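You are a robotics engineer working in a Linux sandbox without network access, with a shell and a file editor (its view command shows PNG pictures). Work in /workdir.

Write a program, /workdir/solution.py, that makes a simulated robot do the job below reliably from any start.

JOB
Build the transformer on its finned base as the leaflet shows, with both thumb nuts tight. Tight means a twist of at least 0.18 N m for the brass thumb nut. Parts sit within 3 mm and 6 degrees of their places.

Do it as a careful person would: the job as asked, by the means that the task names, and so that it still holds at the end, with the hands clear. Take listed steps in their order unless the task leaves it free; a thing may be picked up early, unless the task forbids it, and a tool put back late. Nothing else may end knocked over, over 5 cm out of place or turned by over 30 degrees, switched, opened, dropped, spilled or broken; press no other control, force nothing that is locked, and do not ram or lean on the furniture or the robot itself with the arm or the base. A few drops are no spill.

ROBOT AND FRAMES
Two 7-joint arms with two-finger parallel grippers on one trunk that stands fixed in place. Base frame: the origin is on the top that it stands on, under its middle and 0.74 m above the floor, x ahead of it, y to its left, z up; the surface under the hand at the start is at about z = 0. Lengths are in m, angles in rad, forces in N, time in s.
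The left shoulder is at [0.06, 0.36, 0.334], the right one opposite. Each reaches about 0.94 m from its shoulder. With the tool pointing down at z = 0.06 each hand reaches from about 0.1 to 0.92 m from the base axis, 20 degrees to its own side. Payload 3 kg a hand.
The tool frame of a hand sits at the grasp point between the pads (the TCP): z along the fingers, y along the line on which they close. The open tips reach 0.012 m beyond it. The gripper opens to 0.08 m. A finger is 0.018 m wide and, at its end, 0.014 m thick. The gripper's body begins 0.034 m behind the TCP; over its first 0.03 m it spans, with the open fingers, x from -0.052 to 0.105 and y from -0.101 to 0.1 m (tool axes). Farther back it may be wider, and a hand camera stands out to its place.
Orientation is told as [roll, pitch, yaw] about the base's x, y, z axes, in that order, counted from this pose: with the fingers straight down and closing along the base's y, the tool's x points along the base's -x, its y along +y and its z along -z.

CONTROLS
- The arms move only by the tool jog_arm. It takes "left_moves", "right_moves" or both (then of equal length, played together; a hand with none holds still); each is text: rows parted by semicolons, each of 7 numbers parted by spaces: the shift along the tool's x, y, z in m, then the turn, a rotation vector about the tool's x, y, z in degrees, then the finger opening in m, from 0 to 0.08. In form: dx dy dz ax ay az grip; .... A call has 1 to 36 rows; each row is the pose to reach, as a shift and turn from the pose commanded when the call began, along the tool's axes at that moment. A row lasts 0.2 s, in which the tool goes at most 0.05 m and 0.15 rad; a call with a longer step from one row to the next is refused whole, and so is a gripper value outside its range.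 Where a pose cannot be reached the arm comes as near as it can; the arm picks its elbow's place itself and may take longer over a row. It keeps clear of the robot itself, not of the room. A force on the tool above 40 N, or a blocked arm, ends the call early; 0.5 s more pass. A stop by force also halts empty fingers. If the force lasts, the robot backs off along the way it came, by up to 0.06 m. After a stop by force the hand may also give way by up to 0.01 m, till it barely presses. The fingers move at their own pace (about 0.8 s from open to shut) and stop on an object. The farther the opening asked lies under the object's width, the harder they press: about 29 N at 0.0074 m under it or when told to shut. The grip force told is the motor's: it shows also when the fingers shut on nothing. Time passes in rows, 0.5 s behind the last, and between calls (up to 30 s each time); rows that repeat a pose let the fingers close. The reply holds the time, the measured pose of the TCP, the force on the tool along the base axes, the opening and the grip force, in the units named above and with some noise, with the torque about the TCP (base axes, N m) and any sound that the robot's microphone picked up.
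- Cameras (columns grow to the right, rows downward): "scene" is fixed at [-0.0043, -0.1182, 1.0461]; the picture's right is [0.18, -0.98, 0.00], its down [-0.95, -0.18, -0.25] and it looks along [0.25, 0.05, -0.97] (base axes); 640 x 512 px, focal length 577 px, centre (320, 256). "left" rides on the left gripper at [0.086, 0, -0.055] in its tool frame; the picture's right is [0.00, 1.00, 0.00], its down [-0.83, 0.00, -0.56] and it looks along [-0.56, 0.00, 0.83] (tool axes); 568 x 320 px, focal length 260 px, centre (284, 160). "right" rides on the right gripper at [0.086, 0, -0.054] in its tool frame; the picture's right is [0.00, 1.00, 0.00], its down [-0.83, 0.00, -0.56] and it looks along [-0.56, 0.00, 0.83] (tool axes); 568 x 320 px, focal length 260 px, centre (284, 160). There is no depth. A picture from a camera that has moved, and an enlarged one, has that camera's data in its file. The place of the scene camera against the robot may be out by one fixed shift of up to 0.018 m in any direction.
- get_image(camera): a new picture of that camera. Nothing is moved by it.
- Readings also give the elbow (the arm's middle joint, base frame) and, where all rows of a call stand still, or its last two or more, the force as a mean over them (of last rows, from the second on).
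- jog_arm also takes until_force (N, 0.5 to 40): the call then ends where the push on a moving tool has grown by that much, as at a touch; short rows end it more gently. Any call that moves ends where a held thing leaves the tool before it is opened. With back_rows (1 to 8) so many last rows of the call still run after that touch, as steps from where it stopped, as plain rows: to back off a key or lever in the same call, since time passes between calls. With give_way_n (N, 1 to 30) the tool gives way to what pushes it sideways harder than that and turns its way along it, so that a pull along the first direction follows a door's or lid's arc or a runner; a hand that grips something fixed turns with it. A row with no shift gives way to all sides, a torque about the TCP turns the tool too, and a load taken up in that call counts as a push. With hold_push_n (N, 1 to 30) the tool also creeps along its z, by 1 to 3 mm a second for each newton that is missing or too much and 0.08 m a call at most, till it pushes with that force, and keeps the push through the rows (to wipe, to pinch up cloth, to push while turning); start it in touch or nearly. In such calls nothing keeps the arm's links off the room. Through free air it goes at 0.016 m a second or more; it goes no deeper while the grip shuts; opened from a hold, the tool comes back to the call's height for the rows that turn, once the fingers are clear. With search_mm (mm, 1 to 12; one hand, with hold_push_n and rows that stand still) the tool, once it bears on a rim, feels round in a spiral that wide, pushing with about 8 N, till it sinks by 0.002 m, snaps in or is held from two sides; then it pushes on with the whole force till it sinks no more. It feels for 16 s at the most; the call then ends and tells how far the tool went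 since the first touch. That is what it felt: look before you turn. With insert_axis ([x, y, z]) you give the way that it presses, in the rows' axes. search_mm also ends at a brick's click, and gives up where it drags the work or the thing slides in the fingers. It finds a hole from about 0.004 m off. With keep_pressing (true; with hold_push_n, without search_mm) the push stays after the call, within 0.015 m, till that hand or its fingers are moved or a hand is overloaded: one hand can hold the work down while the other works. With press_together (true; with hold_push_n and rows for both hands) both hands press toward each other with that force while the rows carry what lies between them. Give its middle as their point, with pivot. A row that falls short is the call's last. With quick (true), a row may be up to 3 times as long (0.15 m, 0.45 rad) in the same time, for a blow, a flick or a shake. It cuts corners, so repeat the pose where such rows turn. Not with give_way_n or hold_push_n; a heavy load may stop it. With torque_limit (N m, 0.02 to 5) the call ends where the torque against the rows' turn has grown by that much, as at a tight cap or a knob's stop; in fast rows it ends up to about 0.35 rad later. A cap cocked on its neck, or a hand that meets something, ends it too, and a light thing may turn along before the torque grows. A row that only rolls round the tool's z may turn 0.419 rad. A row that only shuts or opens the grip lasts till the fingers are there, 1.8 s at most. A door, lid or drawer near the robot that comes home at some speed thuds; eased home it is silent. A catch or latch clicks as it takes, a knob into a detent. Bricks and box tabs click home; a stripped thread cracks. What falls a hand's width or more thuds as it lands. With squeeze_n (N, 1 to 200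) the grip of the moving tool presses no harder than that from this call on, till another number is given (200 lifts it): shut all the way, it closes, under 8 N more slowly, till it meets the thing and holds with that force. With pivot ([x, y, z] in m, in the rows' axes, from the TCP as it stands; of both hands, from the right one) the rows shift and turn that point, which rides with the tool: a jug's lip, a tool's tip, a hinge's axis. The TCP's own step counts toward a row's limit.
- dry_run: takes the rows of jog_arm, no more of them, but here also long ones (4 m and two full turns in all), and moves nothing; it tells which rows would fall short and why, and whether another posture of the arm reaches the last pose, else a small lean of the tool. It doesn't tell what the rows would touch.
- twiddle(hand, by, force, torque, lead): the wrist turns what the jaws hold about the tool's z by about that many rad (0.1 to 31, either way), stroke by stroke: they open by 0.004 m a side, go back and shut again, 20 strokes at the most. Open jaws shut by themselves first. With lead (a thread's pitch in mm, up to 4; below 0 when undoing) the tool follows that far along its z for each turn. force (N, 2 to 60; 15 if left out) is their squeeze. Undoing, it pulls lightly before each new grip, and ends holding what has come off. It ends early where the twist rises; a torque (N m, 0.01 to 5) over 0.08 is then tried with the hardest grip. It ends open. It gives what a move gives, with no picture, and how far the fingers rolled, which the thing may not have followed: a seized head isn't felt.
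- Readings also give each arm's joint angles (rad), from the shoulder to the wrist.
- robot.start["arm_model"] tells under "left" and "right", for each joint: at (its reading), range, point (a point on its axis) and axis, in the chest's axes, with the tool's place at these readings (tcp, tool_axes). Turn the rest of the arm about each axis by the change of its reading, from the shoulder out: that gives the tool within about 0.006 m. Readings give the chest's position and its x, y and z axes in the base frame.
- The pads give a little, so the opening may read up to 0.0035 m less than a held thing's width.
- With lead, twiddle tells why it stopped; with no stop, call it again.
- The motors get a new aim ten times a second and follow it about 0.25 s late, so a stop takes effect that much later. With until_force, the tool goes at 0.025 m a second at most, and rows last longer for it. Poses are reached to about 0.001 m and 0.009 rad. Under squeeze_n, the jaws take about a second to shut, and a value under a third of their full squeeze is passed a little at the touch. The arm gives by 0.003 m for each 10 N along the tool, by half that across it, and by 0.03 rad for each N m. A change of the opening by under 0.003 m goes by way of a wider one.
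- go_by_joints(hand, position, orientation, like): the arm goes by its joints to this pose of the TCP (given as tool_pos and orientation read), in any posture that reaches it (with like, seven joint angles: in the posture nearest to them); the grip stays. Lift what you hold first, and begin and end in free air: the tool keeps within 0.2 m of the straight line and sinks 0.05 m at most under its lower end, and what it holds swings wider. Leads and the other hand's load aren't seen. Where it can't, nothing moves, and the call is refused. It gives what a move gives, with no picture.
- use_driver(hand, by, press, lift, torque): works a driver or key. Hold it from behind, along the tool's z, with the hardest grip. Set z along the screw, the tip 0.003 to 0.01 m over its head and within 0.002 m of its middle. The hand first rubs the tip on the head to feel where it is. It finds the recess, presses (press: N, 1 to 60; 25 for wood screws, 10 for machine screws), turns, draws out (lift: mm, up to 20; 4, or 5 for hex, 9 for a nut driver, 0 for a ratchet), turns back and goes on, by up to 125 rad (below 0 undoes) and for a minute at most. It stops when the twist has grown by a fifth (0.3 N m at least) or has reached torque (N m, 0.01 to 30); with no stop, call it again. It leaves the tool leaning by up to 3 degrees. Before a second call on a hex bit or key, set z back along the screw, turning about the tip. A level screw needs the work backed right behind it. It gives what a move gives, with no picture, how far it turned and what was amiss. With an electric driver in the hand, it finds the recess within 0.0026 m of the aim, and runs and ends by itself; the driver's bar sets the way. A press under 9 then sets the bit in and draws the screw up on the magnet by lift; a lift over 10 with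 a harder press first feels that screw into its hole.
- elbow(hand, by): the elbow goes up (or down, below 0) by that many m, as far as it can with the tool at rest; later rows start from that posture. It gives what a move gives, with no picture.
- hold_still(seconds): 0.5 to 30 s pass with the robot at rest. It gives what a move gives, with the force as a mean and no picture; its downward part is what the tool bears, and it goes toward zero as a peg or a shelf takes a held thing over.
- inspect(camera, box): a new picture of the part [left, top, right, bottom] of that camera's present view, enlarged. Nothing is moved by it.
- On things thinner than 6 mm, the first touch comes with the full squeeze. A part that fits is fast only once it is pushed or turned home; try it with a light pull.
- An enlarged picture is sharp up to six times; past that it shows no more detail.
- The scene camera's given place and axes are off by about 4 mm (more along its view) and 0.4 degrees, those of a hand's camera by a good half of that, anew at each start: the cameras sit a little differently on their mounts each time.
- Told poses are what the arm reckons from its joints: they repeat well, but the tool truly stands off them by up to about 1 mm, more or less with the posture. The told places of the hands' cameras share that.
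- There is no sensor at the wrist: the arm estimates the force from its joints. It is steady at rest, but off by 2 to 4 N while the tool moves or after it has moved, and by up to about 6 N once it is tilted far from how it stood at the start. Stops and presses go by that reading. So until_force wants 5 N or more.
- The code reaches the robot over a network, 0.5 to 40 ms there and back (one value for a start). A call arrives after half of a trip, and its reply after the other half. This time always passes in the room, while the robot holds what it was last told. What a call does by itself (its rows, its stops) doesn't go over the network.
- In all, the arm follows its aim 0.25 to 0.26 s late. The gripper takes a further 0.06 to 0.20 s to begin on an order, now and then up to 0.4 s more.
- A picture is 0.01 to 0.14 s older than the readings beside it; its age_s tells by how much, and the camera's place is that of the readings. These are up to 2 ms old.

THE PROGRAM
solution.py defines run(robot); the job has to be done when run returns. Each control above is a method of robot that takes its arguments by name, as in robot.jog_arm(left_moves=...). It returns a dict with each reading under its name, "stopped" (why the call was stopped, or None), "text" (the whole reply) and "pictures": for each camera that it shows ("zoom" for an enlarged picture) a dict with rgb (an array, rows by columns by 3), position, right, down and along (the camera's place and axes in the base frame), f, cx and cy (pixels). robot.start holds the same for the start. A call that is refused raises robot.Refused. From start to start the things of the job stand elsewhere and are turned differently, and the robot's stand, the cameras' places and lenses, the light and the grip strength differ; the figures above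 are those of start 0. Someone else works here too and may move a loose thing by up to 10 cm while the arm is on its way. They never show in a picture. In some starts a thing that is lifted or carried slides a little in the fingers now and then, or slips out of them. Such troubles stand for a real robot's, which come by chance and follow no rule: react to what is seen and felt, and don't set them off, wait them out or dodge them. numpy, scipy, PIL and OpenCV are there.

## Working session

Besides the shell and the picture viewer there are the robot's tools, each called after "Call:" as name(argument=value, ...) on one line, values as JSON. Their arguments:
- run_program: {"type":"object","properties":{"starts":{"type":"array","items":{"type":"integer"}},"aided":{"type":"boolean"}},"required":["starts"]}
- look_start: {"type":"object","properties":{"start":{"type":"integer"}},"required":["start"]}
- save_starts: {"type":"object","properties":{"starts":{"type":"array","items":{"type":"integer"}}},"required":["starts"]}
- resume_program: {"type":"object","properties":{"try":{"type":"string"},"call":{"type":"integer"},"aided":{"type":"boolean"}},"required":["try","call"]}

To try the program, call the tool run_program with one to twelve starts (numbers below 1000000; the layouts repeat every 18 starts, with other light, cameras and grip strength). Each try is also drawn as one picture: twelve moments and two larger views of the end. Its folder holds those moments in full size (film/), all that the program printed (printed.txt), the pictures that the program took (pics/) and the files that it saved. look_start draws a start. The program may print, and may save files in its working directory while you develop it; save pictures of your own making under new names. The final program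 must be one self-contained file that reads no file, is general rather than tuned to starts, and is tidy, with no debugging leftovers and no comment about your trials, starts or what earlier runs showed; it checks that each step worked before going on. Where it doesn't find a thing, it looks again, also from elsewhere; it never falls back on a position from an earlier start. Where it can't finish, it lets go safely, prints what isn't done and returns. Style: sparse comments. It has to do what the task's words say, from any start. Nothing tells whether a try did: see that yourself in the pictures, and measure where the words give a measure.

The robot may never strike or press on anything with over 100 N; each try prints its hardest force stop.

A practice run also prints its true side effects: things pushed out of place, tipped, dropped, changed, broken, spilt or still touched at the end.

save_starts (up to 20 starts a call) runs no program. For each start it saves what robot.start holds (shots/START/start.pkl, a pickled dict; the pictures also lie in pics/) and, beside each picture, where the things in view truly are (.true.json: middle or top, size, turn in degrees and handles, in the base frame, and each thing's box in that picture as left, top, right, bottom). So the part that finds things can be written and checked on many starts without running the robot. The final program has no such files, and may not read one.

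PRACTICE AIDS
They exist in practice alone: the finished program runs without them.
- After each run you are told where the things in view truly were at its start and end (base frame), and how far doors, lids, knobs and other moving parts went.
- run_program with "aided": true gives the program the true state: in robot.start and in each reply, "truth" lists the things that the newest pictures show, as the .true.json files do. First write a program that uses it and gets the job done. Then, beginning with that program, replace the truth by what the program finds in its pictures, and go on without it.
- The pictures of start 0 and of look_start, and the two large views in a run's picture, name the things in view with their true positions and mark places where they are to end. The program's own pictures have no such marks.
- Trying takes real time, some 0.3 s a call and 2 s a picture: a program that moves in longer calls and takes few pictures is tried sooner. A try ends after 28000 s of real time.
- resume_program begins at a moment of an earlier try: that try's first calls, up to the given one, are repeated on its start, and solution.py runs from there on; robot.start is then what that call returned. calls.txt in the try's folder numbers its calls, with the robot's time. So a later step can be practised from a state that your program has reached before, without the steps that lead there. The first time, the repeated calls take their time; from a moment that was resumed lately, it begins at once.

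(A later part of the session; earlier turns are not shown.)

```bash
cd /workdir && cat src/c_mot.py src/d_find.py src/e_cell.py
```

```text
# ---------------------------------------------------------------- motion

OPEN = 0.08
PARK = np.array([-1.3, -0.6, 0.0, 2.4, 0.0, 1.2, 0.0])
EASY = np.array([0.0, 0.0, 0.0, 2.1, 0.0, 1.0, -0.8])
TRAVEL_GAP, TRAVEL_HEIGHT, TRAVEL_FOLD = 0.025, 0.125, 2.84
NOTHING = np.zeros((0, 4))


class Arm:
    """One arm with its gripper and camera. The cell tells it what stands in the room."""

    def __init__(self, cell, side):
        self.cell, self.side = cell, side
        self.kin = Kinematics(cell.robot.start, side)
        self.nominal_mount = pose(Rotation.from_matrix(CAMERA_AXES).as_matrix(), CAMERA_AT)
        self.mount, self.calibrated = self.nominal_mount, False
        self.grip, self.load, self.in_hand = OPEN, None, None
        self.random = np.random.default_rng(1)
        self.read(cell.robot.start)

    @property
    def other(self):
        return next(arm for arm in self.cell.arms if arm is not self)

    @property
    def busy(self):
        return np.abs(self.q - PARK).max() > .3

    def read(self, reply):
        side = self.side
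        self.T = pose(Rotation.from_euler('xyz', reply[side + '_orientation']).as_matrix() @ TOOL_DOWN, reply[side + '_tool_pos'])
        self.q = np.array(reply[side + '_joint angles'])
        self.width, self.force = reply[side + '_gripper_width'], np.array(reply[side + '_force'])

    def act(self, control, **arguments):
        reply = getattr(self.cell.robot, control)(**arguments)
        for arm in self.cell.arms:
            arm.read(reply)
        return reply

    # ---- clearance

    def carried(self):
        load = NOTHING if self.load is None else self.load.shape.balls(self.in_hand)
        return np.vstack([hand_balls(self.width), load])

    def bulk(self, q=None):
        centres, radii = self.kin.balls(self.q if q is None else q, self.carried())
        return centres[0], radii

    def gaps(self, q, boxes, carried, other):
        """For rows of joint angles: the distance to the things in the room, the height, and the spare distance to the robot."""
        centres, radii = self.kin.balls(q, carried)
        first = np.searchsorted(ARM_LINK, 2)
        outer, r = centres[:, first:], radii[first:]
        return np.c_[(box_distance(outer, boxes) - r).min(1), (outer[..., 2] - r).min(1), body_gap(centres, radii, other)]

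    def postures(self, poses, boxes, other=None):
        """Clear postures at the first pose from which the arm can jog through the others, with their ease."""
        other = self.other.bulk(PARK) if other is None else other
        start = q = ease = None
        for T in poses:
            found = self.kin.postures(T)
            if q is not None and len(found):
                apart = np.abs(found[None] - q[:, None]).max(2)
                step = np.linalg.norm(T[:3, 3] - last[:3, 3]) * 4 + np.linalg.norm(rotvec(inv(last) @ T)) * 1.5
                near = apart.min(1) < .15 + step
                found, start, ease = found[apart.argmin(1)[near]], start[near], ease[near]
            if not len(found):
                return np.zeros((0, 7)), np.zeros(0)
            centres, radii = self.kin.balls(found, hand_balls(.05))
            links = slice(np.searchsorted(ARM_LINK, 2), len(ARM_LINK))
            room = np.minimum(box_distance(centres[:, links], boxes), centres[:, links, 2]) - radii[links]
            spare = np.minimum(body_gap(centres, radii, other), room.min(1) - .02)
            here = np.minimum(np.minimum(spare / .025, self.kin.slack(found) / .3), 1)
            here[(found[:, 3] > (TRAVEL_FOLD if q is None else 2.92)) | (found[:, 3] < .6)] = -1
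            start, ease = (found, here) if q is None else (start, np.minimum(ease, here))
            q, start, ease, last = found[ease > 0], start[ease > 0], ease[ease > 0], T
            if not len(q):
                break
        return start, ease

    def posture(self, poses, other=None):
        q, ease = self.postures(poses, self.cell.obstacles(), other)
        if not len(q):
            return None
        return q[np.argmax(ease - .06 * np.linalg.norm(q - EASY, axis=1) - .06 * np.linalg.norm(q - self.q, axis=1))]

    def roll_room(self, q, boxes, other):
        """How far back and ahead the open hand can roll from a posture."""
        room = []
        for way in (-1, 1):
            angles = way * np.arange(.1, 5.8, .1)
            rolled = q + angles[:, None] * np.eye(7)[6] * self.kin.mirror
            gaps = self.gaps(rolled, boxes, hand_balls(.04), other)
            free = (gaps[:, 0] > .012) & (gaps[:, 2] > 0) & (rolled[:, 6] > self.kin.low[6] + .2) & (rolled[:, 6] < self.kin.high[6] - .2)
            room.append(way * .1 * np.argmin(free))
        return room

    # ---- long moves, by the joints

    def route(self, goal):
        boxes, carried, other = self.cell.obstacles(), self.carried(), self.other.bulk()

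        def spare(q):
            return np.minimum(self.gaps(q, boxes, carried, other) - [TRAVEL_GAP, TRAVEL_HEIGHT, 0], 0)

        def clear(a, b):
            values = spare(np.linspace(a, b, int(np.abs(b - a).max() / .04) + 3))
            return (values >= np.minimum(values[0], values[-1]) - .002).all()

        if clear(self.q, goal):
            return [goal]
        nodes = np.array([self.q, goal])
        for scatter in (.25, .5, .9):
            share = np.clip(self.random.uniform(-.3, 1.3, (150, 1)), 0, 1)
            new = [self.q + share * (goal - self.q) + self.random.normal(0, scatter, (150, 7))]
            for x, y, z, yaw, pitch in self.random.uniform((.2, -.2, .2, -PI, -.2), (.5, .6, .45, PI, .6), (12, 5)):
                new.append(self.kin.postures(tool_pose((x, -self.kin.mirror * y, z), yaw, pitch), 8))
            new = np.vstack(new)
            new = new[(self.kin.slack(new) > .12) & (new[:, 3] > .7) & (new[:, 3] < TRAVEL_FOLD - .05)]
            nodes = np.vstack([nodes, new[(spare(new) == 0).all(1)]])
            cost = np.linalg.norm(nodes[None] - nodes[:, None], axis=2) + .4
            checked = set()
            for _ in range(250):
                length, before = dijkstra(cost, indices=1, return_predecessors=True)
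                if length[0] > 1e3:
                    break
                path = [0]
                while path[-1] != 1:
                    path.append(before[path[-1]])
                for a, b in zip(path, path[1:]):
                    if (a, b) not in checked and not clear(nodes[a], nodes[b]):
                        cost[a, b] = cost[b, a] = 1e4
                        break
                    checked.add((a, b))
                else:
                    return list(nodes[path[1:]])
        raise Trouble(f'no clear way for the {self.side} arm')

    def travel(self, goal):
        for node in self.route(goal):
            hops = int(np.ceil(np.max(np.abs(node - self.q) / [.8, .8, .8, .8, 1, 1, 2])))
            for q in np.linspace(self.q, node, hops + 1)[1:]:
                self.hop(q)

    def hop(self, q):
        T = self.kin.tool(q)
        angles = Rotation.from_matrix(T[:3, :3] @ TOOL_DOWN).as_euler('xyz')
        try:
            self.expect_free(self.act('go_by_joints', hand=self.side, position=T[:3, 3].tolist(),
                                      orientation=angles.tolist(), like=q.tolist()))
        except self.cell.robot.Refused:
            for between in np.linspace(self.q, q, 4)[1:]:
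                self.move(self.kin.tool(between), .045, .02)

    def park(self):
        if self.busy:
            self.travel(PARK)

    def go(self, poses):
        """Goes to the first pose, in a posture that suits the others too."""
        q = self.posture(poses)
        if q is None:
            raise Trouble(f'a pose is beyond the {self.side} arm')
        self.other.park()
        self.travel(q)

    # ---- short moves, in straight lines

    def rows(self, target, pace):
        change = inv(self.T) @ target
        step = np.r_[change[:3, 3], rotvec(change)]
        count = int(np.clip(np.ceil(max(np.linalg.norm(step[:3]) / pace, np.linalg.norm(step[3:]) / .13)), 1, 35))
        step[3:] = np.degrees(step[3:])
        return '; '.join(' '.join('%.5f' % v for v in (*step * min(k / count, 1), self.grip)) for k in range(1, count + 2))

    def jog(self, target, pace=.03, **options):
        return self.act('jog_arm', **{self.side + '_moves': self.rows(target, pace)}, **options)

    def move(self, target, pace=.03, tolerance=.003):
        for _ in range(2):
            self.expect_free(self.jog(target, pace))
            if np.linalg.norm(self.T[:3, 3] - target[:3, 3]) < tolerance:
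                return
        raise Trouble(f'the {self.side} arm fell short')

    def roll(self, angle):
        count = int(abs(angle) / .4) + 1
        rows = ['0 0 0 0 0 %.3f %.5f' % (np.degrees(angle) * k / count, self.grip) for k in range(1, count + 1)]
        self.expect_free(self.act('jog_arm', **{self.side + '_moves': '; '.join(rows)}))

    def press(self, force, rows, **options):
        still = '; '.join(['0 0 0 0 0 0 %.5f' % self.grip] * rows)
        return self.act('jog_arm', **{self.side + '_moves': still}, hold_push_n=force, **options)

    def expect_free(self, reply):
        if reply['stopped']:
            raise Trouble(f'the {self.side} arm was stopped: {reply["stopped"]}')

    def set_grip(self, opening, **options):
        self.grip = float(np.clip(opening, 0, OPEN))
        return self.jog(self.T, **options)

    # ---- the camera

    def view(self, points=None):
        """A picture from this hand, enlarged round some points if any are given."""
        width, height, f = self.cell.lens[self.side]
        zoom = 1
        if points is not None:
            q = apply(inv(self.T @ self.mount), points)
            uv = np.clip(f * q[:, :2] / np.maximum(q[:, 2:], .01) + [width / 2, height / 2], 0, [width, height])
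            zoom = np.clip(np.min([width, height] / (np.ptp(uv, axis=0) + 4)), 1, 6)
        if zoom < 1.15:
            picture = self.cell.robot.get_image(camera=self.side)['pictures'][self.side]
        else:
            half = np.array([width, height]) / zoom / 2
            middle = np.clip((uv.min(0) + uv.max(0)) / 2, half, [width, height] - half)
            corners = [int(round(v)) for v in (*(middle - half), *(middle + half))]
            picture = self.cell.robot.inspect(camera=self.side, box=corners)['pictures']['zoom']
        axes = np.c_[picture['right'], picture['down'], picture['along']] @ self.nominal_mount[:3, :3].T
        holder = pose(Rotation.from_matrix(axes).as_matrix(), self.T[:3, 3])
        return View(picture, holder, self.mount, finger_boxes(holder, self.width))


# ---------------------------------------------------------------- finding things on the table

LEAFLET_WIDTH, LEAFLET_DEPTH, LEAFLET_HEIGHT, LEAFLET_SLOPE = 0.42, 0.193, 0.265, PI / 3


def leaflet_boxes(T):
    """The leaflet's frame has its origin in the middle of its front foot, and x pointing under it."""
    half, length = LEAFLET_WIDTH / 2, LEAFLET_HEIGHT / np.sin(LEAFLET_SLOPE)
    return [box(T @ spin(y=-LEAFLET_SLOPE), (0, -half, -.004), (length, half, 0)),
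            box(T, (0, -half, 0), (LEAFLET_DEPTH, half, .003)),
            box(T, (.14, -half, 0), (LEAFLET_DEPTH, half, .24)), box(T, (.07, -half, 0), (.14, half, .12))]


def draw(mask, view, boxes, origin=0.0, scale=1.0):
    for T, half in boxes:
        uv = (view.project(apply(T, SIGNS * half)) - origin) * scale
        cv2.fillConvexPoly(mask, cv2.convexHull(np.clip(uv * 16, -1e6, 1e6).astype(np.int32)), 1, shift=4)
    return mask


def hidden_mask(view, boxes, balls):
    mask = draw(np.zeros(view.rgb.shape[:2], np.uint8), view, view.screens + list(boxes))
    for centre, radius in zip(*balls):
        if (centre - view.eye) @ view.camera[:3, 2] > radius + .02:
            across = unit(np.cross(centre - view.eye, view.camera[:3, 0]))
            a = np.linspace(0, 2 * PI, 16)[:, None]
            rim = centre + radius * (np.cos(a) * across + np.sin(a) * unit(np.cross(centre - view.eye, across)))
            cv2.fillConvexPoly(mask, cv2.convexHull(np.clip(view.project(rim), -1e5, 1e5).astype(np.int32)), 1)
    return cv2.dilate(mask, np.ones((5, 5))) > 0


def colour_masks(view):
    """Which pixels differ from the teal table, and in what way."""
    red, green, blue = np.log(view.image + 8).transpose(2, 0, 1)
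    teal, cool = green - red, blue - green
    table = (teal > .25) & (cool < .1)
    level, cast, light = (np.median(c[table]) for c in (teal, cool, green)) if table.mean() > .1 else (.6, -.06, 5.0)
    masks = {'blue': cool > cast + .17, 'red': teal < -.5}
    masks['any'] = (teal < .42 * level) | masks['blue'] | (cool < cast - .25)
    masks['yellow'] = (cool < cast - .22) & ~masks['red']
    plain = masks['any'] & (np.abs(cool - cast) < .17) & (teal > -.25)
    masks['grey'] = plain & (green < light + .1)
    masks['brass'] = masks['yellow'] | (plain & (green > light + .2))
    return masks


def find_leaflet(views):
    """Looks for a straight front foot of the leaflet's width, with table before it and beside it."""
    along = np.linspace(-1, 1, 22)[:, None] * [0, LEAFLET_WIDTH / 2 - .003, 0]
    slope = np.array([np.cos(LEAFLET_SLOPE), 0, np.sin(LEAFLET_SLOPE)])
    beside = [(0, s * (LEAFLET_WIDTH / 2 + d), 0) for s in (-1, 1) for d in (.005, .012, .025)]
    points = np.vstack([along + .007 * slope, along + .03 * slope, along - [.005, 0, 0], along - [.02, 0, 0], beside])
    sign = np.r_[np.ones(44), -np.ones(50)]
    best, score = np.array([.5, .05, 0]), 0
    for span, step in (((.2, .42, .6), (.012, .03, .06)), ((.02, .04, .08), (.004, .008, .016)), ((.005, .01, .02), (.001, .002, .005))):
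        grid = np.stack(np.meshgrid(*(b + np.arange(-s, s + d / 2, d) for b, s, d in zip(best, span, step))), -1).reshape(-1, 3)
        c, s = np.cos(grid[:, 2:]), np.sin(grid[:, 2:])
        world = np.stack([grid[:, :1] + c * points[:, 0] - s * points[:, 1], grid[:, 1:2] + s * points[:, 0] + c * points[:, 1],
                          0 * c + points[:, 2]], -1)
        votes = 0
        for view in views:
            paint = np.where(view.hidden, 0, 2 * view.colours['any'] - 1).astype(np.float32)
            votes = votes + cv2.remap(paint, view.project(world).astype(np.float32), None, cv2.INTER_LINEAR)
        scores = (np.tanh(votes) * sign).mean(1)
        best, score = grid[scores >= scores.max() - .002].mean(0), scores.max()
    return flat(*best) if score > .7 else None


def spots(view, shape, explained):
    """Where blobs of the part's colour and of about its size lie on the table."""
    mask = (view.colours[shape.colour] & ~view.hidden & ~explained).astype(np.uint8)
    _, _, stats, centres = cv2.connectedComponentsWithStats(cv2.morphologyEx(mask, cv2.MORPH_OPEN, np.ones((2, 2))))
    found = []
    for area, centre in zip(stats[1:, 4], centres[1:]):
        point = view.ground(centre, min(shape.size[2], .03))
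        ratio = area / view.pixels_per_m(point) ** 2 / (shape.size[0] * shape.size[1])
        if .2 < ratio < 5 and -.15 < point[0] < .75 and abs(point[1]) < .7:
            found.append((abs(np.log(ratio)), point))
    return [point for _, point in sorted(found, key=lambda f: f[0])]


def is_level(T):
    return np.abs(T[2, :3]).max() > .997


def lying(T):
    """How far a part that lies at rest may be from a guess."""
    return play((.01, .01, .001), (.003, .003, .15), T) if is_level(T) else play((.01, .01, .004), .15, T)


def level(shape, T):
    """The pose set quite level, if it nearly is."""
    axis = T[:3, np.argmax(np.abs(T[2, :3]))]
    return nudge(T, np.r_[0, 0, 0, righting(axis * np.sign(axis[2])) @ T[:3, :3]], shape.middle) if is_level(T) else T


def settle(shape, T):
    """How a part comes to lie on the table when it is let go at a slant."""
    axis = T[:3, np.argmax(np.abs(T[2, :3]))]
    return shape.grounded(nudge(T, np.r_[0, 0, 0, righting(axis * np.sign(axis[2])) @ T[:3, :3]], shape.middle))


def silhouettes(view, shape, rest, spot):
    """The poses near a spot whose outlines best cover the part's colour, with how well they do."""
    paint = np.where(view.colours[shape.colour], 1, np.where(view.colours['any'], .2, -1)) * ~view.hidden
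    extent = np.linalg.norm(shape.size)
    scale = min(1.5, 44 / (extent * view.pixels_per_m(spot)))
    origin = view.project(spot)
    paint = cv2.GaussianBlur(paint.astype(np.float32), (0, 0), .4 / scale)
    window = cv2.warpAffine(paint, np.c_[np.eye(2) * scale, 56 - origin * scale], (113, 113))
    found = []
    for yaw in [0] if shape.round and abs(rest[2, 2]) > .99 else np.arange(0, 2 * PI, PI / 24):
        mask = draw(np.zeros((81, 81), np.uint8), view, shape.boxes(flat(*spot[:2], yaw) @ rest), origin - 40 / scale, scale)
        _, cover, _, corner = cv2.minMaxLoc(cv2.matchTemplate(window, mask.astype(np.float32), cv2.TM_CCORR))
        x, y, _ = view.ground(origin + (np.array(corner) - 16) / scale, spot[2])
        found.append((cover, cover / max(mask.sum(), 1), flat(x, y, yaw) @ rest))
    return sorted(found, key=lambda f: -f[0])


def same_pose(shape, A, B, distance, angle):
    if np.linalg.norm(apply(A, shape.middle) - apply(B, shape.middle)) > distance:
        return False
    if shape.round:
        return A[:3, 2] @ B[:3, 2] > np.cos(angle)
    return min(np.linalg.norm(rotvec(inv(A) @ B @ S)) for S in shape.symmetries) < angle


def recognise(view, shape, spot, screens=()):
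    """The pose in which the part best explains the picture round a spot, or None."""
    best, most = None, 0
    guesses = [silhouettes(view, shape, rest, spot) for rest in shape.rests]
    widest = max(g[0][0] for g in guesses)
    for ranked in guesses:
        tried = []
        for cover, filled, T in ranked[:12]:
            if cover < .8 * widest or filled < .4 or len(tried) > 1 or any(same_pose(shape, T, other, .01, .5) for other in tried):
                continue
            tried.append(T)
            T, share, _ = fit([view], shape, T, lying(T), screens, reach=.004)
            cells = view.edges(shape, T, screens)[1] / view.pixels_per_m(spot) / .003
            merit = len(np.unique(cells.round(), axis=0)) * (share - .4) * cover
            if merit > most and share > .6:
                best, most = T, merit
    return best


# ---------------------------------------------------------------- what is known of the work place

STOCK = {BASE: 1, YELLOW: 1, BLUE: 1, BAR: 1, CORE: 2, NUT: 2}
# side, the camera's x, y and z, the tool's yaw and pitch
STATIONS = [('left', .25, .2, .48, 0, .25), ('left', .27, .2, .48, 0, .7), ('right', .27, -.2, .48, 0, .7),
            ('right', .27, -.22, .48, 0, .25), ('right', .22, -.05, .42, .6, .9), ('right', .3, -.5, .45, -.5, .75),
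            ('right', .45, -.4, .45, .4, .35), ('left', .22, .08, .42, -.6, .9), ('left', .3, .5, .45, .5, .75),
            ('left', .45, .5, .45, -.4, .35), ('left', .35, 0, .45, -1.2, .6)]


class Thing:
    def __init__(self, shape, T):
        self.shape, self.T = shape, T

    @property
    def middle(self):
        return apply(self.T, self.shape.middle)

    @property
    def corners(self):
        return apply(self.T, self.shape.corners)


def camera_pose(point, distance, yaw, pitch):
    """The tool's pose that has its camera look at a point from a distance."""
    T = tool_pose((0, 0, 0), yaw, pitch)
    return shift(*(point - apply(T, CAMERA_AT + distance * CAMERA_AXES[:, 2]))) @ T


def hand_gap(T, opening, boxes):
    balls = hand_balls(opening)
    return (box_distance(apply(T, balls[:, :3]), boxes) - balls[:, 3]).min()


class Cell:
    def __init__(self, robot):
        self.robot = robot
        self.lens = {side: (*picture['rgb'].shape[1::-1], picture['f']) for side, picture in robot.start['pictures'].items()}
        self.arms = [Arm(self, side) for side in ('left', 'right')]
        self.leaflet, self.things, self.built = None, [], []

    def known(self, shape):
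        return [thing for thing in self.things if thing.shape is shape]

    def missing(self, shape):
        others = self.built + [arm.load for arm in self.arms if arm.load]
        return STOCK[shape] - sum(thing.shape is shape for thing in self.things + others)

    @property
    def base(self):
        return self.known(BASE)[0]

    def standing(self, without=None):
        stack = [Thing(part.shape, base.T @ part.T) for base in self.known(BASE) for part in self.built if part is not without]
        return [thing for thing in self.things if thing is not without] + stack

    def furniture(self):
        if self.leaflet is None:
            return [box(EYE, (.33, -.35, 0), (1, .55, LEAFLET_HEIGHT)), box(EYE, (.68, -2, 0), (2, 2, 2))]
        rear = max(apply(self.leaflet, (LEAFLET_DEPTH, s * LEAFLET_WIDTH / 2, 0))[0] for s in (-1, 1))
        return leaflet_boxes(self.leaflet) + [box(EYE, (max(.66, rear), -2, 0), (2, 2, 2))]

    def obstacles(self, without=None):
        return self.furniture() + [b for thing in self.standing(without)
                                   for b in (BASE.boxes(thing.T) if thing.shape is BASE else [thing.shape.hull(thing.T)])]

    def screens(self, without=None):
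        return POST + [b for thing in self.standing(without) for b in thing.shape.boxes(thing.T)]

    # ---- looking

    def look(self, arm, points=None):
        view = arm.view(points)
        view.load = [] if arm.load is None else arm.load.shape.boxes(view.holder @ arm.in_hand)
        boxes = POST[:2] + view.load + ([] if self.leaflet is None else leaflet_boxes(self.leaflet))
        boxes += [box(shift(*a.kin.shoulder[:2]), (-.15, -.098, 0), (.05, .098, .02)) for a in self.arms]
        balls = [a.kin.balls(a.q, NOTHING if a is arm else a.carried()) for a in self.arms]
        view.hidden = hidden_mask(view, boxes, (np.vstack([c[0] for c, _ in balls]), np.concatenate([r for _, r in balls])))
        view.colours = colour_masks(view)
        return view

    def observe(self, arm, view=None):
        """Forgets things that are no longer where they were, and looks for those that are missing."""
        view = self.look(arm) if view is None else view
        for thing in list(self.things):
            own = thing.shape.boxes(thing.T)[:1 if thing.shape is BASE else None]
            shown = (draw(np.zeros(view.hidden.shape, np.uint8), view, own) > 0) & ~view.hidden
            area = np.prod(np.sort(thing.shape.size)[:2]) * view.pixels_per_m(thing.middle) ** 2
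            if view.inside(view.project(thing.middle)) and shown.sum() > .3 * area and view.colours['any'][shown].mean() < .45:
                self.things.remove(thing)
        for shape in STOCK:
            for spot in spots(view, shape, self.explained(view))[:4] if self.missing(shape) > 0 else []:
                if self.missing(shape) > 0:
                    close = self.look(arm, spot + SIGNS * (.015 + shape.size.max() / 2))
                    close.hidden |= self.explained(close)
                    T = recognise(close, shape, spot, self.screens() + close.load)
                    if T is not None and box_distance(apply(T, shape.middle), self.obstacles() + POST) > .003:
                        self.things.append(Thing(shape, shape.grounded(level(shape, T))))

    def explained(self, view, without=None):
        boxes = [(T, half + .002) for thing in self.standing(without) for T, half in thing.shape.boxes(thing.T)]
        return draw(np.zeros(view.hidden.shape, np.uint8), view, boxes) > 0

    def survey(self, wanted=tuple(STOCK)):
        views = []
        stations = STATIONS + STATIONS[:4]
        busy = [arm.side for arm in self.arms if arm.busy]
        if self.leaflet is not None and len(busy) == 1:
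            stations = sorted(STATIONS[:4], key=lambda s: s[0] != busy[0]) + stations[4:]
        for side, x, y, z, yaw, pitch in stations:
            if self.leaflet is not None and not any(self.missing(shape) > 0 for shape in wanted):
                return
            arm = next(arm for arm in self.arms if arm.side == side)
            T = camera_pose(np.array([x, y, z]), 0, yaw, pitch)
            if arm.posture([T]) is None:
                continue
            arm.go([T])
            if self.leaflet is None:
                views.append(self.look(arm))
                self.leaflet = find_leaflet(views)
            if self.leaflet is not None:
                self.observe(arm)

    def refit(self, arm, thing, view=None, reach=.004):
        """Measures a known thing anew; one that has gone is forgotten and looked for."""
        view = self.look(arm, thing.corners) if view is None else view
        screens = self.screens(thing) + view.load if thing.shape is not BASE else self.stack_screens() + view.load
        T, share, _ = fit([view], thing.shape, thing.T, lying(thing.T), screens, reach)
        if share < .5:
            self.things.remove(thing)
            self.observe(arm)
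            raise Trouble(f'the {thing.shape.name} is not where it was')
        thing.T = level(thing.shape, T)

    def identify(self, arm, thing):
        """Makes sure from close by that a thing lies the way that it was thought to."""
        view = self.look(arm, thing.middle + SIGNS * (.015 + thing.shape.size.max() / 2))
        view.hidden |= self.explained(view, thing)
        T = recognise(view, thing.shape, thing.middle, self.screens(thing))
        if T is not None and not same_pose(thing.shape, T, thing.T, .01, .15):
            thing.T = thing.shape.grounded(level(thing.shape, T))
            return False
        self.refit(arm, thing, view, .008)
        return True

    def stack_screens(self):
        return [b for part in self.built for b in part.shape.boxes(self.base.T @ part.T)]

    def calibrate(self, arm):
        """Finds how the hand's camera sits on its mount, from several views of the base."""
        views, base = [], self.base
        heading = np.arctan2(*(base.middle - arm.kin.shoulder)[1::-1])
        for yaw, pitch, aside in ((-1.6, 0, .05), (-.8, .5, -.07), (0, 0, 0), (.8, .5, .07), (1.6, 0, -.05)):
            for spare in (0, -.3, .3, -.6, .6):
                T = camera_pose(apply(base.T, (0, 0, PLATE_TOP)), .24, heading / 2 + yaw + spare, pitch) @ shift(y=aside)
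                if hand_gap(T, OPEN, self.obstacles()) > .025 and arm.posture([T]) is not None:
                    arm.go([T])
                    views.append(self.look(arm, base.corners + SIGNS * .015))
                    break
        screens = self.stack_screens()
        T = recognise(views[-1], BASE, apply(base.T, (0, 0, PLATE_TOP)), screens) if len(views) > 2 else None
        mount = arm.mount
        for reach in (.01, .003, .003) if T is not None else ():
            T, share, change = fit(views, BASE, T, block_diag(lying(T), play(.003, .006)), screens, reach)
            mount = mount @ change
            for view in views:
                view.camera = view.holder @ mount
        if T is None or share < .6:
            self.things.remove(base)
            raise Trouble('the base was not made out')
        arm.mount, arm.calibrated, base.T = mount, True, level(BASE, T)
```

```bash
cd /workdir && cat src/f_plan.py src/g_job.py
```

```text
# ---------------------------------------------------------------- planning

class Step:
    """A part, its seat on the base, the height at which it first meets its guide, and the grasp that suits the seat."""

    def __init__(self, name, shape, bottom, entry, height, offset=0.0, pitch=0.0, x=0.0, rest=0):
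        self.name, self.shape, self.entry = name, shape, entry
        self.seat = shift(x, 0, bottom) @ shape.rests[rest]
        self.seats = [self.seat @ S for S in shape.symmetries if S[2, 2] > 0]
        self.grasp = inv(self.seat) @ tool_pose((x - offset, 0, bottom + height), 0, pitch)
        self.high = STUD_TOP + .03 - bottom


COIL_SEAT, BAR_SEAT = PLATE_TOP + YOKE, PLATE_TOP + 2 * CORE_HEIGHT
STEPS = [Step('lower core', CORE, PLATE_TOP, .0067, .032, .002, -.21),
         Step('yellow coil', YELLOW, COIL_SEAT, .0226, .0145, .0135),
         Step('blue coil', BLUE, COIL_SEAT + .017, .0056, .023),
         Step('upper core', CORE, PLATE_TOP + CORE_HEIGHT, .0214, .034, rest=1),
         Step('clamp bar', BAR, BAR_SEAT, .018, .0135),
         Step('first nut', NUT, BAR_SEAT + .01, .008, .015, x=STUDS[0]),
         Step('second nut', NUT, BAR_SEAT + .01, .008, .015, x=STUDS[1])]
STROKE = 2.6


def span(shape, G):
    return np.abs(G[:3, 1]) @ shape.size if not (shape.round and abs(G[2, 1]) < .5) else shape.size[0]


def back(T, distance):
    return T @ shift(z=-distance)


def headroom(T, opening):
    """How far the hand is above the table; its body has to keep farther off than the fingertips."""
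    balls = hand_balls(opening)
    return (apply(T, balls[:, :3])[:, 2] - balls[:, 3] - .003 * (balls[:, 2] < -.03)).min()


def side_grasps(thing, pitches):
    """Poses of the tool, in the thing's frame, that have the pads flat on two opposite faces, each with its awkwardness."""
    shape, R = thing.shape, thing.T[:3, :3]
    if not shape.round:
        lines = list(R.T)
    elif abs(R[2, 2]) > .99:
        lines = [R @ [np.cos(a), np.sin(a), 0] for a in np.arange(6) * PI / 6]
    else:
        lines = [R[:, 2], unit(np.cross(R[:, 2], UP))]
    for y in [s * line for line in lines for s in (1, -1) if abs(line[2]) < .45]:
        z = unit(y[2] * y - UP)
        centre = pose(np.c_[np.cross(y, z), y, z], thing.middle)
        width = span(shape, inv(thing.T) @ centre)
        length, _, top = np.abs(apply(inv(centre) @ thing.T, shape.points)).max(0)
        offsets = [0, -.005, .005] + ([] if length < .018 else [.011 - length, length - .011])
        for offset in offsets if width < .067 else []:
            for pitch in pitches:
                T = centre @ shift(offset, 0, .01 - top) @ spin(y=pitch)
                rise = max(0, .0015 - headroom(T, width + .012))
                if rise < .0145:
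                    yield inv(thing.T) @ shift(z=rise) @ T, abs(offset) * 12 + abs(pitch) * .3 + rise * 25


def turns(step, thing):
    """Rotations that set the thing the way up that the step needs or, from upside down, halfway there."""
    ups = np.unique(np.round([(thing.T @ S)[:3, :3] @ step.seat[2, :3] for S in step.shape.symmetries], 5), axis=0)
    highest = ups[:, 2].max()
    if highest < -.8:
        ups = [s * axis for axis in thing.T[:3, :2].T for s in (1, -1)]
    return [righting(up) for up in ups if up[2] > highest - .3]


def release_pose(thing, G, rotation):
    """The pose over the origin in which to let go of a thing so that it settles turned by the rotation, with its cost."""
    shape, angle = thing.shape, np.linalg.norm(rotation)
    start = shift(*-thing.middle) @ thing.T
    extent = np.abs(apply(pose(turn(rotation)) @ start, shape.points) @ np.c_[np.cross(unit(rotation), UP), UP]).max(0)
    options = []
    for lean in np.arange(0, min(.72 * np.arctan2(*extent), angle) + .01, .05):
        T = shape.grounded(pose(turn(unit(rotation) * (angle - lean))) @ start)
        drop = max(0, .001 - headroom(T @ G, span(shape, G) + .014))
        options.append((lean + 35 * drop + 10 * extent[1], lean, shift(z=drop) @ T))
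    cost, _, T = min(options)
    return T, cost


class Grasp:
    """An arm, the tool's pose in a thing's frame, the opening, and how far behind it the approach begins."""

    def __init__(self, arm, thing, G, opening, run_up, merit):
        self.arm, self.thing, self.G, self.opening, self.run_up, self.merit = arm, thing, G, opening, run_up, merit


class Planner:
    def __init__(self, cell):
        self.cell = cell

    def try_grasp(self, arm, thing, G, boxes):
        T, shape = thing.T @ G, thing.shape
        if headroom(T, span(shape, G) + .012) < .0005:
            return None
        for spare in (.024, .012):
            opening = min(OPEN, span(shape, G) + spare)
            gap = min(hand_gap(back(T, d), opening, boxes + POST) for d in (0, .015, .03, .05))
            if gap > .003:
                break
        else:
            return None
        points = apply(thing.T, np.vstack([shape.points, shape.edges[::5, :3]]))
        swept = points + .006 * UP - np.arange(.01, .07, .01)[:, None, None] * T[:3, 2]
        if box_distance(swept, boxes + POST).min() < min(.002, box_distance(points, boxes + POST).min() - .001):
            return None
        for run_up in (.14, .1, .06):
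            if hand_gap(back(T, run_up), OPEN, boxes + POST) > .008:
                ease = arm.postures([back(T, run_up), back(T, run_up / 2), T], boxes)[1]
                if len(ease):
                    return Grasp(arm, thing, G, opening, run_up, ease.max() + min(gap, .015) * 40 + run_up * 3 + spare * 10)
        return None

    def seat_path(self, step, seat, in_hand):
        T = self.cell.base.T @ seat @ inv(in_hand)
        path = [shift(z=step.high) @ T, shift(z=step.high / 2) @ T, T]
        return path + [T @ spin(z=a) for a in (.5, 1.0)] if step.shape.round else path

    def best_seat(self, arm, step, in_hand):
        """The best of the seat's equal turns for this arm, with its ease."""
        boxes = self.cell.furniture() + POST + [t.shape.hull(t.T) for t in self.cell.things if t.shape is not BASE]
        best = (None, 0)
        for seat in step.seats:
            path = self.seat_path(step, seat, in_hand)
            gap = min(hand_gap(T, .06, boxes) for T in path)
            ease = arm.postures(path, boxes)[1] if gap > .004 else []
            if len(ease) and ease.max() * min(gap / .02, 1) > best[1]:
                best = (seat, ease.max() * min(gap / .02, 1))
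        return best

    def direct_grasps(self, step, thing, boxes, seat_ease):
        for S in step.shape.symmetries:
            G = S @ step.grasp
            if (thing.T @ S)[2, :3] @ step.seat[2, :3] > .65 and abs((thing.T @ G)[2, 1]) < .25:
                for arm, ease in seat_ease.items():
                    grasp = self.try_grasp(arm, thing, G, boxes) if ease else None
                    if grasp:
                        grasp.merit += ease + .25 * arm.busy
                        yield grasp

    def free_places(self, thing, rest):
        """Poses on open table, the roomiest and nearest first."""
        grid = np.array([(x, y, .01) for x in np.arange(.2, .53, .04) for y in np.arange(-.45, .46, .05)])
        feet = [box(shift(*arm.kin.shoulder[:2]), (-.1, -.1, 0), (.1, .1, .3)) for arm in self.cell.arms]
        room = box_distance(grid, self.cell.obstacles(thing) + POST + feet) - np.linalg.norm(thing.shape.size) / 2
        merit = np.minimum(room, .07) * 6 - np.linalg.norm(grid - thing.middle, axis=1) * .4 - np.linalg.norm(grid - [.34, 0, 0], axis=1) * .5
        return [flat(*grid[i, :2], yaw) @ rest for i in np.argsort(-merit)[:14] if room[i] > .015
                for yaw in np.arange(8) * PI / 4]

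    def transfers(self, step, thing, rotations):
        """Grasps with which the thing can be laid down turned, each with the pose in which to let go; the best first."""
        boxes = self.cell.obstacles(thing)
        options = []
        for G, awkward in side_grasps(thing, (0, -.25, -.45, -.6, .3, .55, .75, .9, 1.05)):
            release, cost = min((release_pose(thing, G, r) for r in rotations), key=lambda o: o[1])
            if cost < 2.4:
                options.append((awkward + cost, G, release))
        found = []
        for cost, G, release in sorted(options, key=lambda o: o[0]):
            for grasp in filter(None, (self.try_grasp(arm, thing, G, boxes) for arm in self.cell.arms)):
                grasp.merit += .15 * grasp.arm.busy - 1.5 * cost
                found.append((grasp, release))
            if len(found) > 12:
                break
        return sorted(found, key=lambda f: -f[0].merit)

    def best_place(self, step, grasp, release, seat_ease):
        thing, options = grasp.thing, []
        boxes = self.cell.obstacles(thing)
        for T in self.free_places(thing, release):
            there = self.try_grasp(grasp.arm, Thing(thing.shape, T), grasp.G, boxes)
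            if there:
                settled = Thing(thing.shape, settle(thing.shape, T))
                ready = not np.any(np.round(turns(step, settled), 1))
                onward = max((g.merit for g in self.direct_grasps(step, settled, boxes, seat_ease)), default=0) if ready else 1
                if onward:
                    there.merit += onward
                    options.append(there)
            if len(options) > 4:
                break
        return max(options, key=lambda g: g.merit, default=None)

    def plan(self, step):
        """A grasp, and either None (the part can go straight to its seat) or the grasp as it is where the part is laid first."""
        cell = self.cell
        seat_ease = {arm: self.best_seat(arm, step, inv(step.grasp))[1] for arm in cell.arms}
        if not any(seat_ease.values()):
            raise Trouble('its seat is out of reach')
        things = sorted(cell.known(step.shape), key=lambda thing: np.linalg.norm(turns(step, thing)[0]) + len(turns(step, thing)) // 4)
        direct = [grasp for thing in things for grasp in self.direct_grasps(step, thing, cell.obstacles(thing), seat_ease)]
        if direct:
            return max(direct, key=lambda grasp: grasp.merit), None
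        for thing in things:
            for rotations in (turns(step, thing), [np.zeros(3)]):
                for grasp, release in self.transfers(step, thing, rotations)[:6]:
                    place = self.best_place(step, grasp, release, seat_ease)
                    if place:
                        return grasp, place
        raise Trouble('no way to take hold of it')


# ---------------------------------------------------------------- the job

TWIST, LOOSE_GAP = 0.28, 0.0006


def between_pads(shape, in_hand, G):
    """Where a part comes to lie when the pads close on it: squared up and in the middle."""
    x, _, z = apply(in_hand, shape.middle)
    T = inv(G)
    return shift(*([x, 0, z] - apply(T, shape.middle))) @ T


class Builder:
    def __init__(self, robot):
        self.cell = Cell(robot)
        self.planner = Planner(self.cell)

    # ---- taking and laying down

    def pick(self, grasp):
        """Takes the thing up, unless it turns out to lie otherwise than planned."""
        cell, arm, thing, G = self.cell, grasp.arm, grasp.thing, grasp.G
        arm.go([back(thing.T @ G, d) for d in (grasp.run_up, grasp.run_up / 2, 0)])
        arm.grip = grasp.opening
        cell.observe(arm)
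        if thing not in cell.things or not cell.identify(arm, thing):
            return False
        if hand_gap(thing.T @ G, grasp.opening, cell.obstacles(thing)) < 0:
            return False
        arm.move(back(thing.T @ G, .035))
        cell.refit(arm, thing)
        arm.move(back(thing.T @ G, .018), .01)
        arm.expect_free(arm.jog(thing.T @ G, .004, until_force=8))
        self.grab(arm, thing, G)
        cell.things.remove(thing)
        arm.move(shift(z=.006) @ back(arm.T, grasp.run_up - .006), .02, .02)
        self.check_load(arm)
        return True

    def grab(self, arm, thing, G):
        in_hand = inv(arm.T) @ thing.T
        arm.set_grip(0)
        if not -.005 < arm.width - span(thing.shape, G) < .002:
            raise Trouble(f'the {thing.shape.name} is not in the grip')
        arm.load, arm.in_hand = thing, between_pads(thing.shape, in_hand, G)

    def check_load(self, arm, view=None):
        """Measures how the held part sits between the pads."""
        shape = arm.load.shape
        if view is None:
            view = self.cell.look(arm, apply(arm.T @ arm.in_hand, shape.corners + SIGNS * .006))
        best = (None, 0)
        for slide, swing in ((0, 0), (.004, 0), (0, .15), (0, -.15), (.008, 0), (.004, .3), (.004, -.3)):
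            guess = view.holder @ shift(z=slide) @ spin(y=swing) @ arm.in_hand
            stiffness = play(.002, (.05, .05, .001)) if shape.round else play(.002, (.008, .09, .008), arm.in_hand)
            T, share, _ = fit([view], shape, guess, stiffness, [(B, half + .001) for B, half in self.cell.screens()])
            if share > best[1]:
                best = (T, share)
            if best[1] > .7:
                break
        if best[1] < .5 or arm.width < .004:
            raise Trouble(f'the {shape.name} is not seen in the grip')
        arm.in_hand = inv(view.holder) @ best[0]

    def let_go(self, arm):
        arm.load = None
        arm.set_grip(arm.width + .014)

    def lay_down(self, place):
        cell, arm, thing = self.cell, place.arm, place.arm.load
        T = place.thing.T @ place.G
        arm.go([shift(z=.012) @ back(T, d) for d in (place.run_up, place.run_up / 2)] + [T])
        self.check_load(arm)
        T = shift(z=.012) @ place.thing.T @ inv(arm.in_hand)
        arm.move(shift(z=max(0, .008 - headroom(T, arm.width))) @ T)
        depth = min(apply(arm.T @ arm.in_hand, thing.shape.points)[:, 2].min() + .002, headroom(arm.T, arm.width + .014))
        arm.jog(shift(z=-depth) @ arm.T, .002, until_force=6)
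        thing.T = settle(thing.shape, arm.T @ arm.in_hand)
        self.let_go(arm)
        cell.things.append(thing)
        arm.jog(shift(z=.01) @ back(arm.T, place.run_up), .02)
        cell.identify(arm, thing)

    # ---- seating

    def sight(self, arm, seat):
        """How far the held part's corners are from their seat, by one picture that shows both."""
        cell, corners = self.cell, arm.load.shape.corners
        view = cell.look(arm, np.vstack([apply(cell.base.T, BASE.corners * [1, 1, 0] + PLATE_TOP * UP),
                                         apply(arm.T @ arm.in_hand, corners)]))
        cell.refit(arm, cell.base, view)
        self.check_load(arm, view)
        return apply(view.holder @ arm.in_hand, corners) - apply(cell.base.T @ seat, corners)

    def line_up(self, arm, seat, height):
        for attempt in range(4):
            arm.move(shift(z=height + .0025 * (3 - attempt)) @ self.cell.base.T @ seat @ inv(arm.in_hand), .015)
            if np.abs(self.sight(arm, seat)[:, :2]).max() < .0009:
                break

    def insert(self, arm, step):
        cell = self.cell
        seat = self.planner.best_seat(arm, step, arm.in_hand)[0]
        if seat is None:
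            raise Trouble('the seat is out of reach with this grip')
        arm.go(self.planner.seat_path(step, seat, arm.in_hand))
        cell.observe(arm)
        if not cell.known(BASE):
            raise Trouble('the base has been moved')
        cell.refit(arm, cell.base, reach=.006)
        self.check_load(arm)
        for attempt in range(3):
            self.line_up(arm, seat, step.entry + .003)
            arm.jog(shift(z=step.entry - .006) @ cell.base.T @ seat @ inv(arm.in_hand), .002, until_force=6)
            arm.press(12, 4 + int(step.entry / .003), give_way_n=2)
            left = self.sight(arm, seat)[:, 2]
            _p('LEFT', left * 1e3)
            if left.max() < (step.entry - .0007 if step.shape is NUT else min(.002 + .002 * attempt, step.entry - .003)):
                return seat
            arm.jog(shift(z=step.entry + .008 - left.min()) @ arm.T, .004)
        raise Trouble('it does not go in')

    def locate(self, arm, part, shifts=.003, turns=.05):
        """Where a part truly sits on the base, or None if it is not seen near its seat."""
        cell = self.cell
        view = cell.look(arm, cell.base.corners)
        cell.refit(arm, cell.base, view)
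        T, share, _ = fit([view], part.shape, cell.base.T @ part.T, play(shifts, turns), cell.screens(part))
        return inv(cell.base.T) @ T if share > .55 else None

    def verify(self, arm, step, seat):
        part = Thing(step.shape, seat)
        self.cell.built.append(part)
        arm.move(shift(z=.05) @ arm.T, .02, .008)
        T = self.locate(arm, part)
        arm.jog(shift(z=max(0, STUD_TOP + .05 - arm.T[2, 3])) @ arm.T)
        _p('VERIFY', None if T is None else _show(inv(seat) @ T))
        if T is None or not same_pose(step.shape, T, seat, .004, .06):
            self.cell.built.remove(part)
            raise Trouble('it does not sit in its place')

    # ---- the nuts

    def screw(self, arm, step, nut, tight):
        """Turns a nut that stands between the fingers: till it is tight, or else till it is just above the bar."""
        cell, turned = self.cell, 0.0
        boxes = cell.furniture()
        for _ in range(45):
            behind, ahead = arm.roll_room(arm.q, boxes, arm.other.bulk())
            stroke = min(STROKE, ahead if arm.load else ahead - behind)
            if not arm.load:
                if stroke > ahead:
                    arm.roll(ahead - stroke)
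                T = self.locate(arm, nut, (.0006, .0006, .002), (.01, .01, .001))
                if T is None:
                    raise Trouble('the nut is not on its stud')
                nut.T = shift(z=T[2, 3] - step.seat[2, 3]) @ step.seat
                _p('NUT', _show(inv(step.seat) @ T), behind, ahead, turned)
                if not tight:
                    stroke = min(stroke, (nut.T[2, 3] - step.seat[2, 3] - LOOSE_GAP) / THREAD * 2 * PI)
                    if stroke < 1.2:
                        return turned
                upright = pose(turn(righting(-arm.T[:3, 2])) @ arm.T[:3, :3], apply(cell.base.T @ T, step.grasp[:3, 3]))
                if np.abs(upright - arm.T)[:3, 3].max() > .0005:
                    arm.move(upright)
            arm.load = None
            reply = arm.act('twiddle', hand=arm.side, by=max(stroke, .1), force=15, torque=TWIST, lead=THREAD * 1000)
            arm.grip = NUT.size[0] + .014
            _p('REPLY', {k: v for k, v in reply.items() if not k.startswith(('left_', 'right_', 'chest', 'text', 'truth', 'pictures'))}, reply[arm.side + '_wrist_torque'])
            turned += reply['fingers rolled']
            if reply['stopped'] or reply['fingers rolled'] < stroke - .3:
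                return turned
        raise Trouble('the nut does not go down')

    def return_to(self, step, nut):
        """Brings an open hand round a nut that is on its stud."""
        cell = self.cell
        in_hand = inv(step.grasp)
        options = {arm: self.planner.best_seat(arm, step, in_hand) for arm in cell.arms if arm.calibrated}
        arm = max(options, key=lambda arm: options[arm][1] * (1 + arm.busy))
        seat = options[arm][0]
        arm.go(self.planner.seat_path(step, seat, in_hand))
        arm.grip = NUT.size[0] + .02
        T = self.locate(arm, nut, (.001, .001, .003), (.01, .01, .001))
        if T is None:
            raise Trouble('the nut is not on its stud')
        target = cell.base.T @ pose(seat[:3, :3], T[:3, 3]) @ step.grasp
        arm.move(shift(z=.02) @ target)
        arm.expect_free(arm.jog(target, .004, until_force=8))
        return arm

    def withdraw(self, arm):
        arm.jog(shift(z=.05) @ arm.T, .02)

    # ---- the order of things

    def advance(self, step):
        """Does what is next for a step, and tells whether the step is then done."""
        cell = self.cell
        arm = next((arm for arm in cell.arms if arm.load), None)
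        if arm is None:
            cell.survey((BASE, step.shape))
            if not cell.known(BASE) or not cell.known(step.shape):
                raise Trouble('it was not found')
            grasp, place = self.planner.plan(step)
            arm = grasp.arm
            if not arm.calibrated:
                cell.calibrate(arm)
                return False
            if not self.pick(grasp):
                return False
            if place is not None:
                self.lay_down(place)
                return False
        seat = self.insert(arm, step)
        if step.shape is NUT:
            nut = Thing(NUT, shift(z=.0055) @ step.seat)
            cell.built.append(nut)
            self.screw(arm, step, nut, step is STEPS[-1])
            self.withdraw(arm)
            return True
        self.let_go(arm)
        self.verify(arm, step, seat)
        return True

    def tighten(self):
        for k in range(5):
            step, nut = STEPS[-2 + k % 2], self.cell.built[-2 + k % 2]
            arm = self.return_to(step, nut)
            turned = self.screw(arm, step, nut, True)
            self.withdraw(arm)
            if turned < .5:
                return

    def recover(self):
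        for arm in self.cell.arms:
            if arm.load and arm.width < .004:
                arm.load = None
            if arm.busy:
                if not arm.load:
                    arm.set_grip(max(arm.width + .012, .04))
                way = UP if arm.load else -arm.T[:3, 2]
                if arm.T[2, 3] < .15:
                    arm.jog(shift(*way * (.16 - arm.T[2, 3])) @ arm.T, .02)
                self.cell.observe(arm)

    def carry_out(self, step):
        for _ in range(12):
            try:
                if self.advance(step):
                    return
            except Trouble as trouble:
                print(f'{step.name}: {trouble}')
                self.recover()
        raise Trouble('it took too many tries')

    def start(self):
        arms = self.cell.arms
        arms[0].act('jog_arm', **{arm.side + '_moves': arm.rows(shift(z=.1) @ arm.T, .03) for arm in arms})
        self.cell.survey()
```

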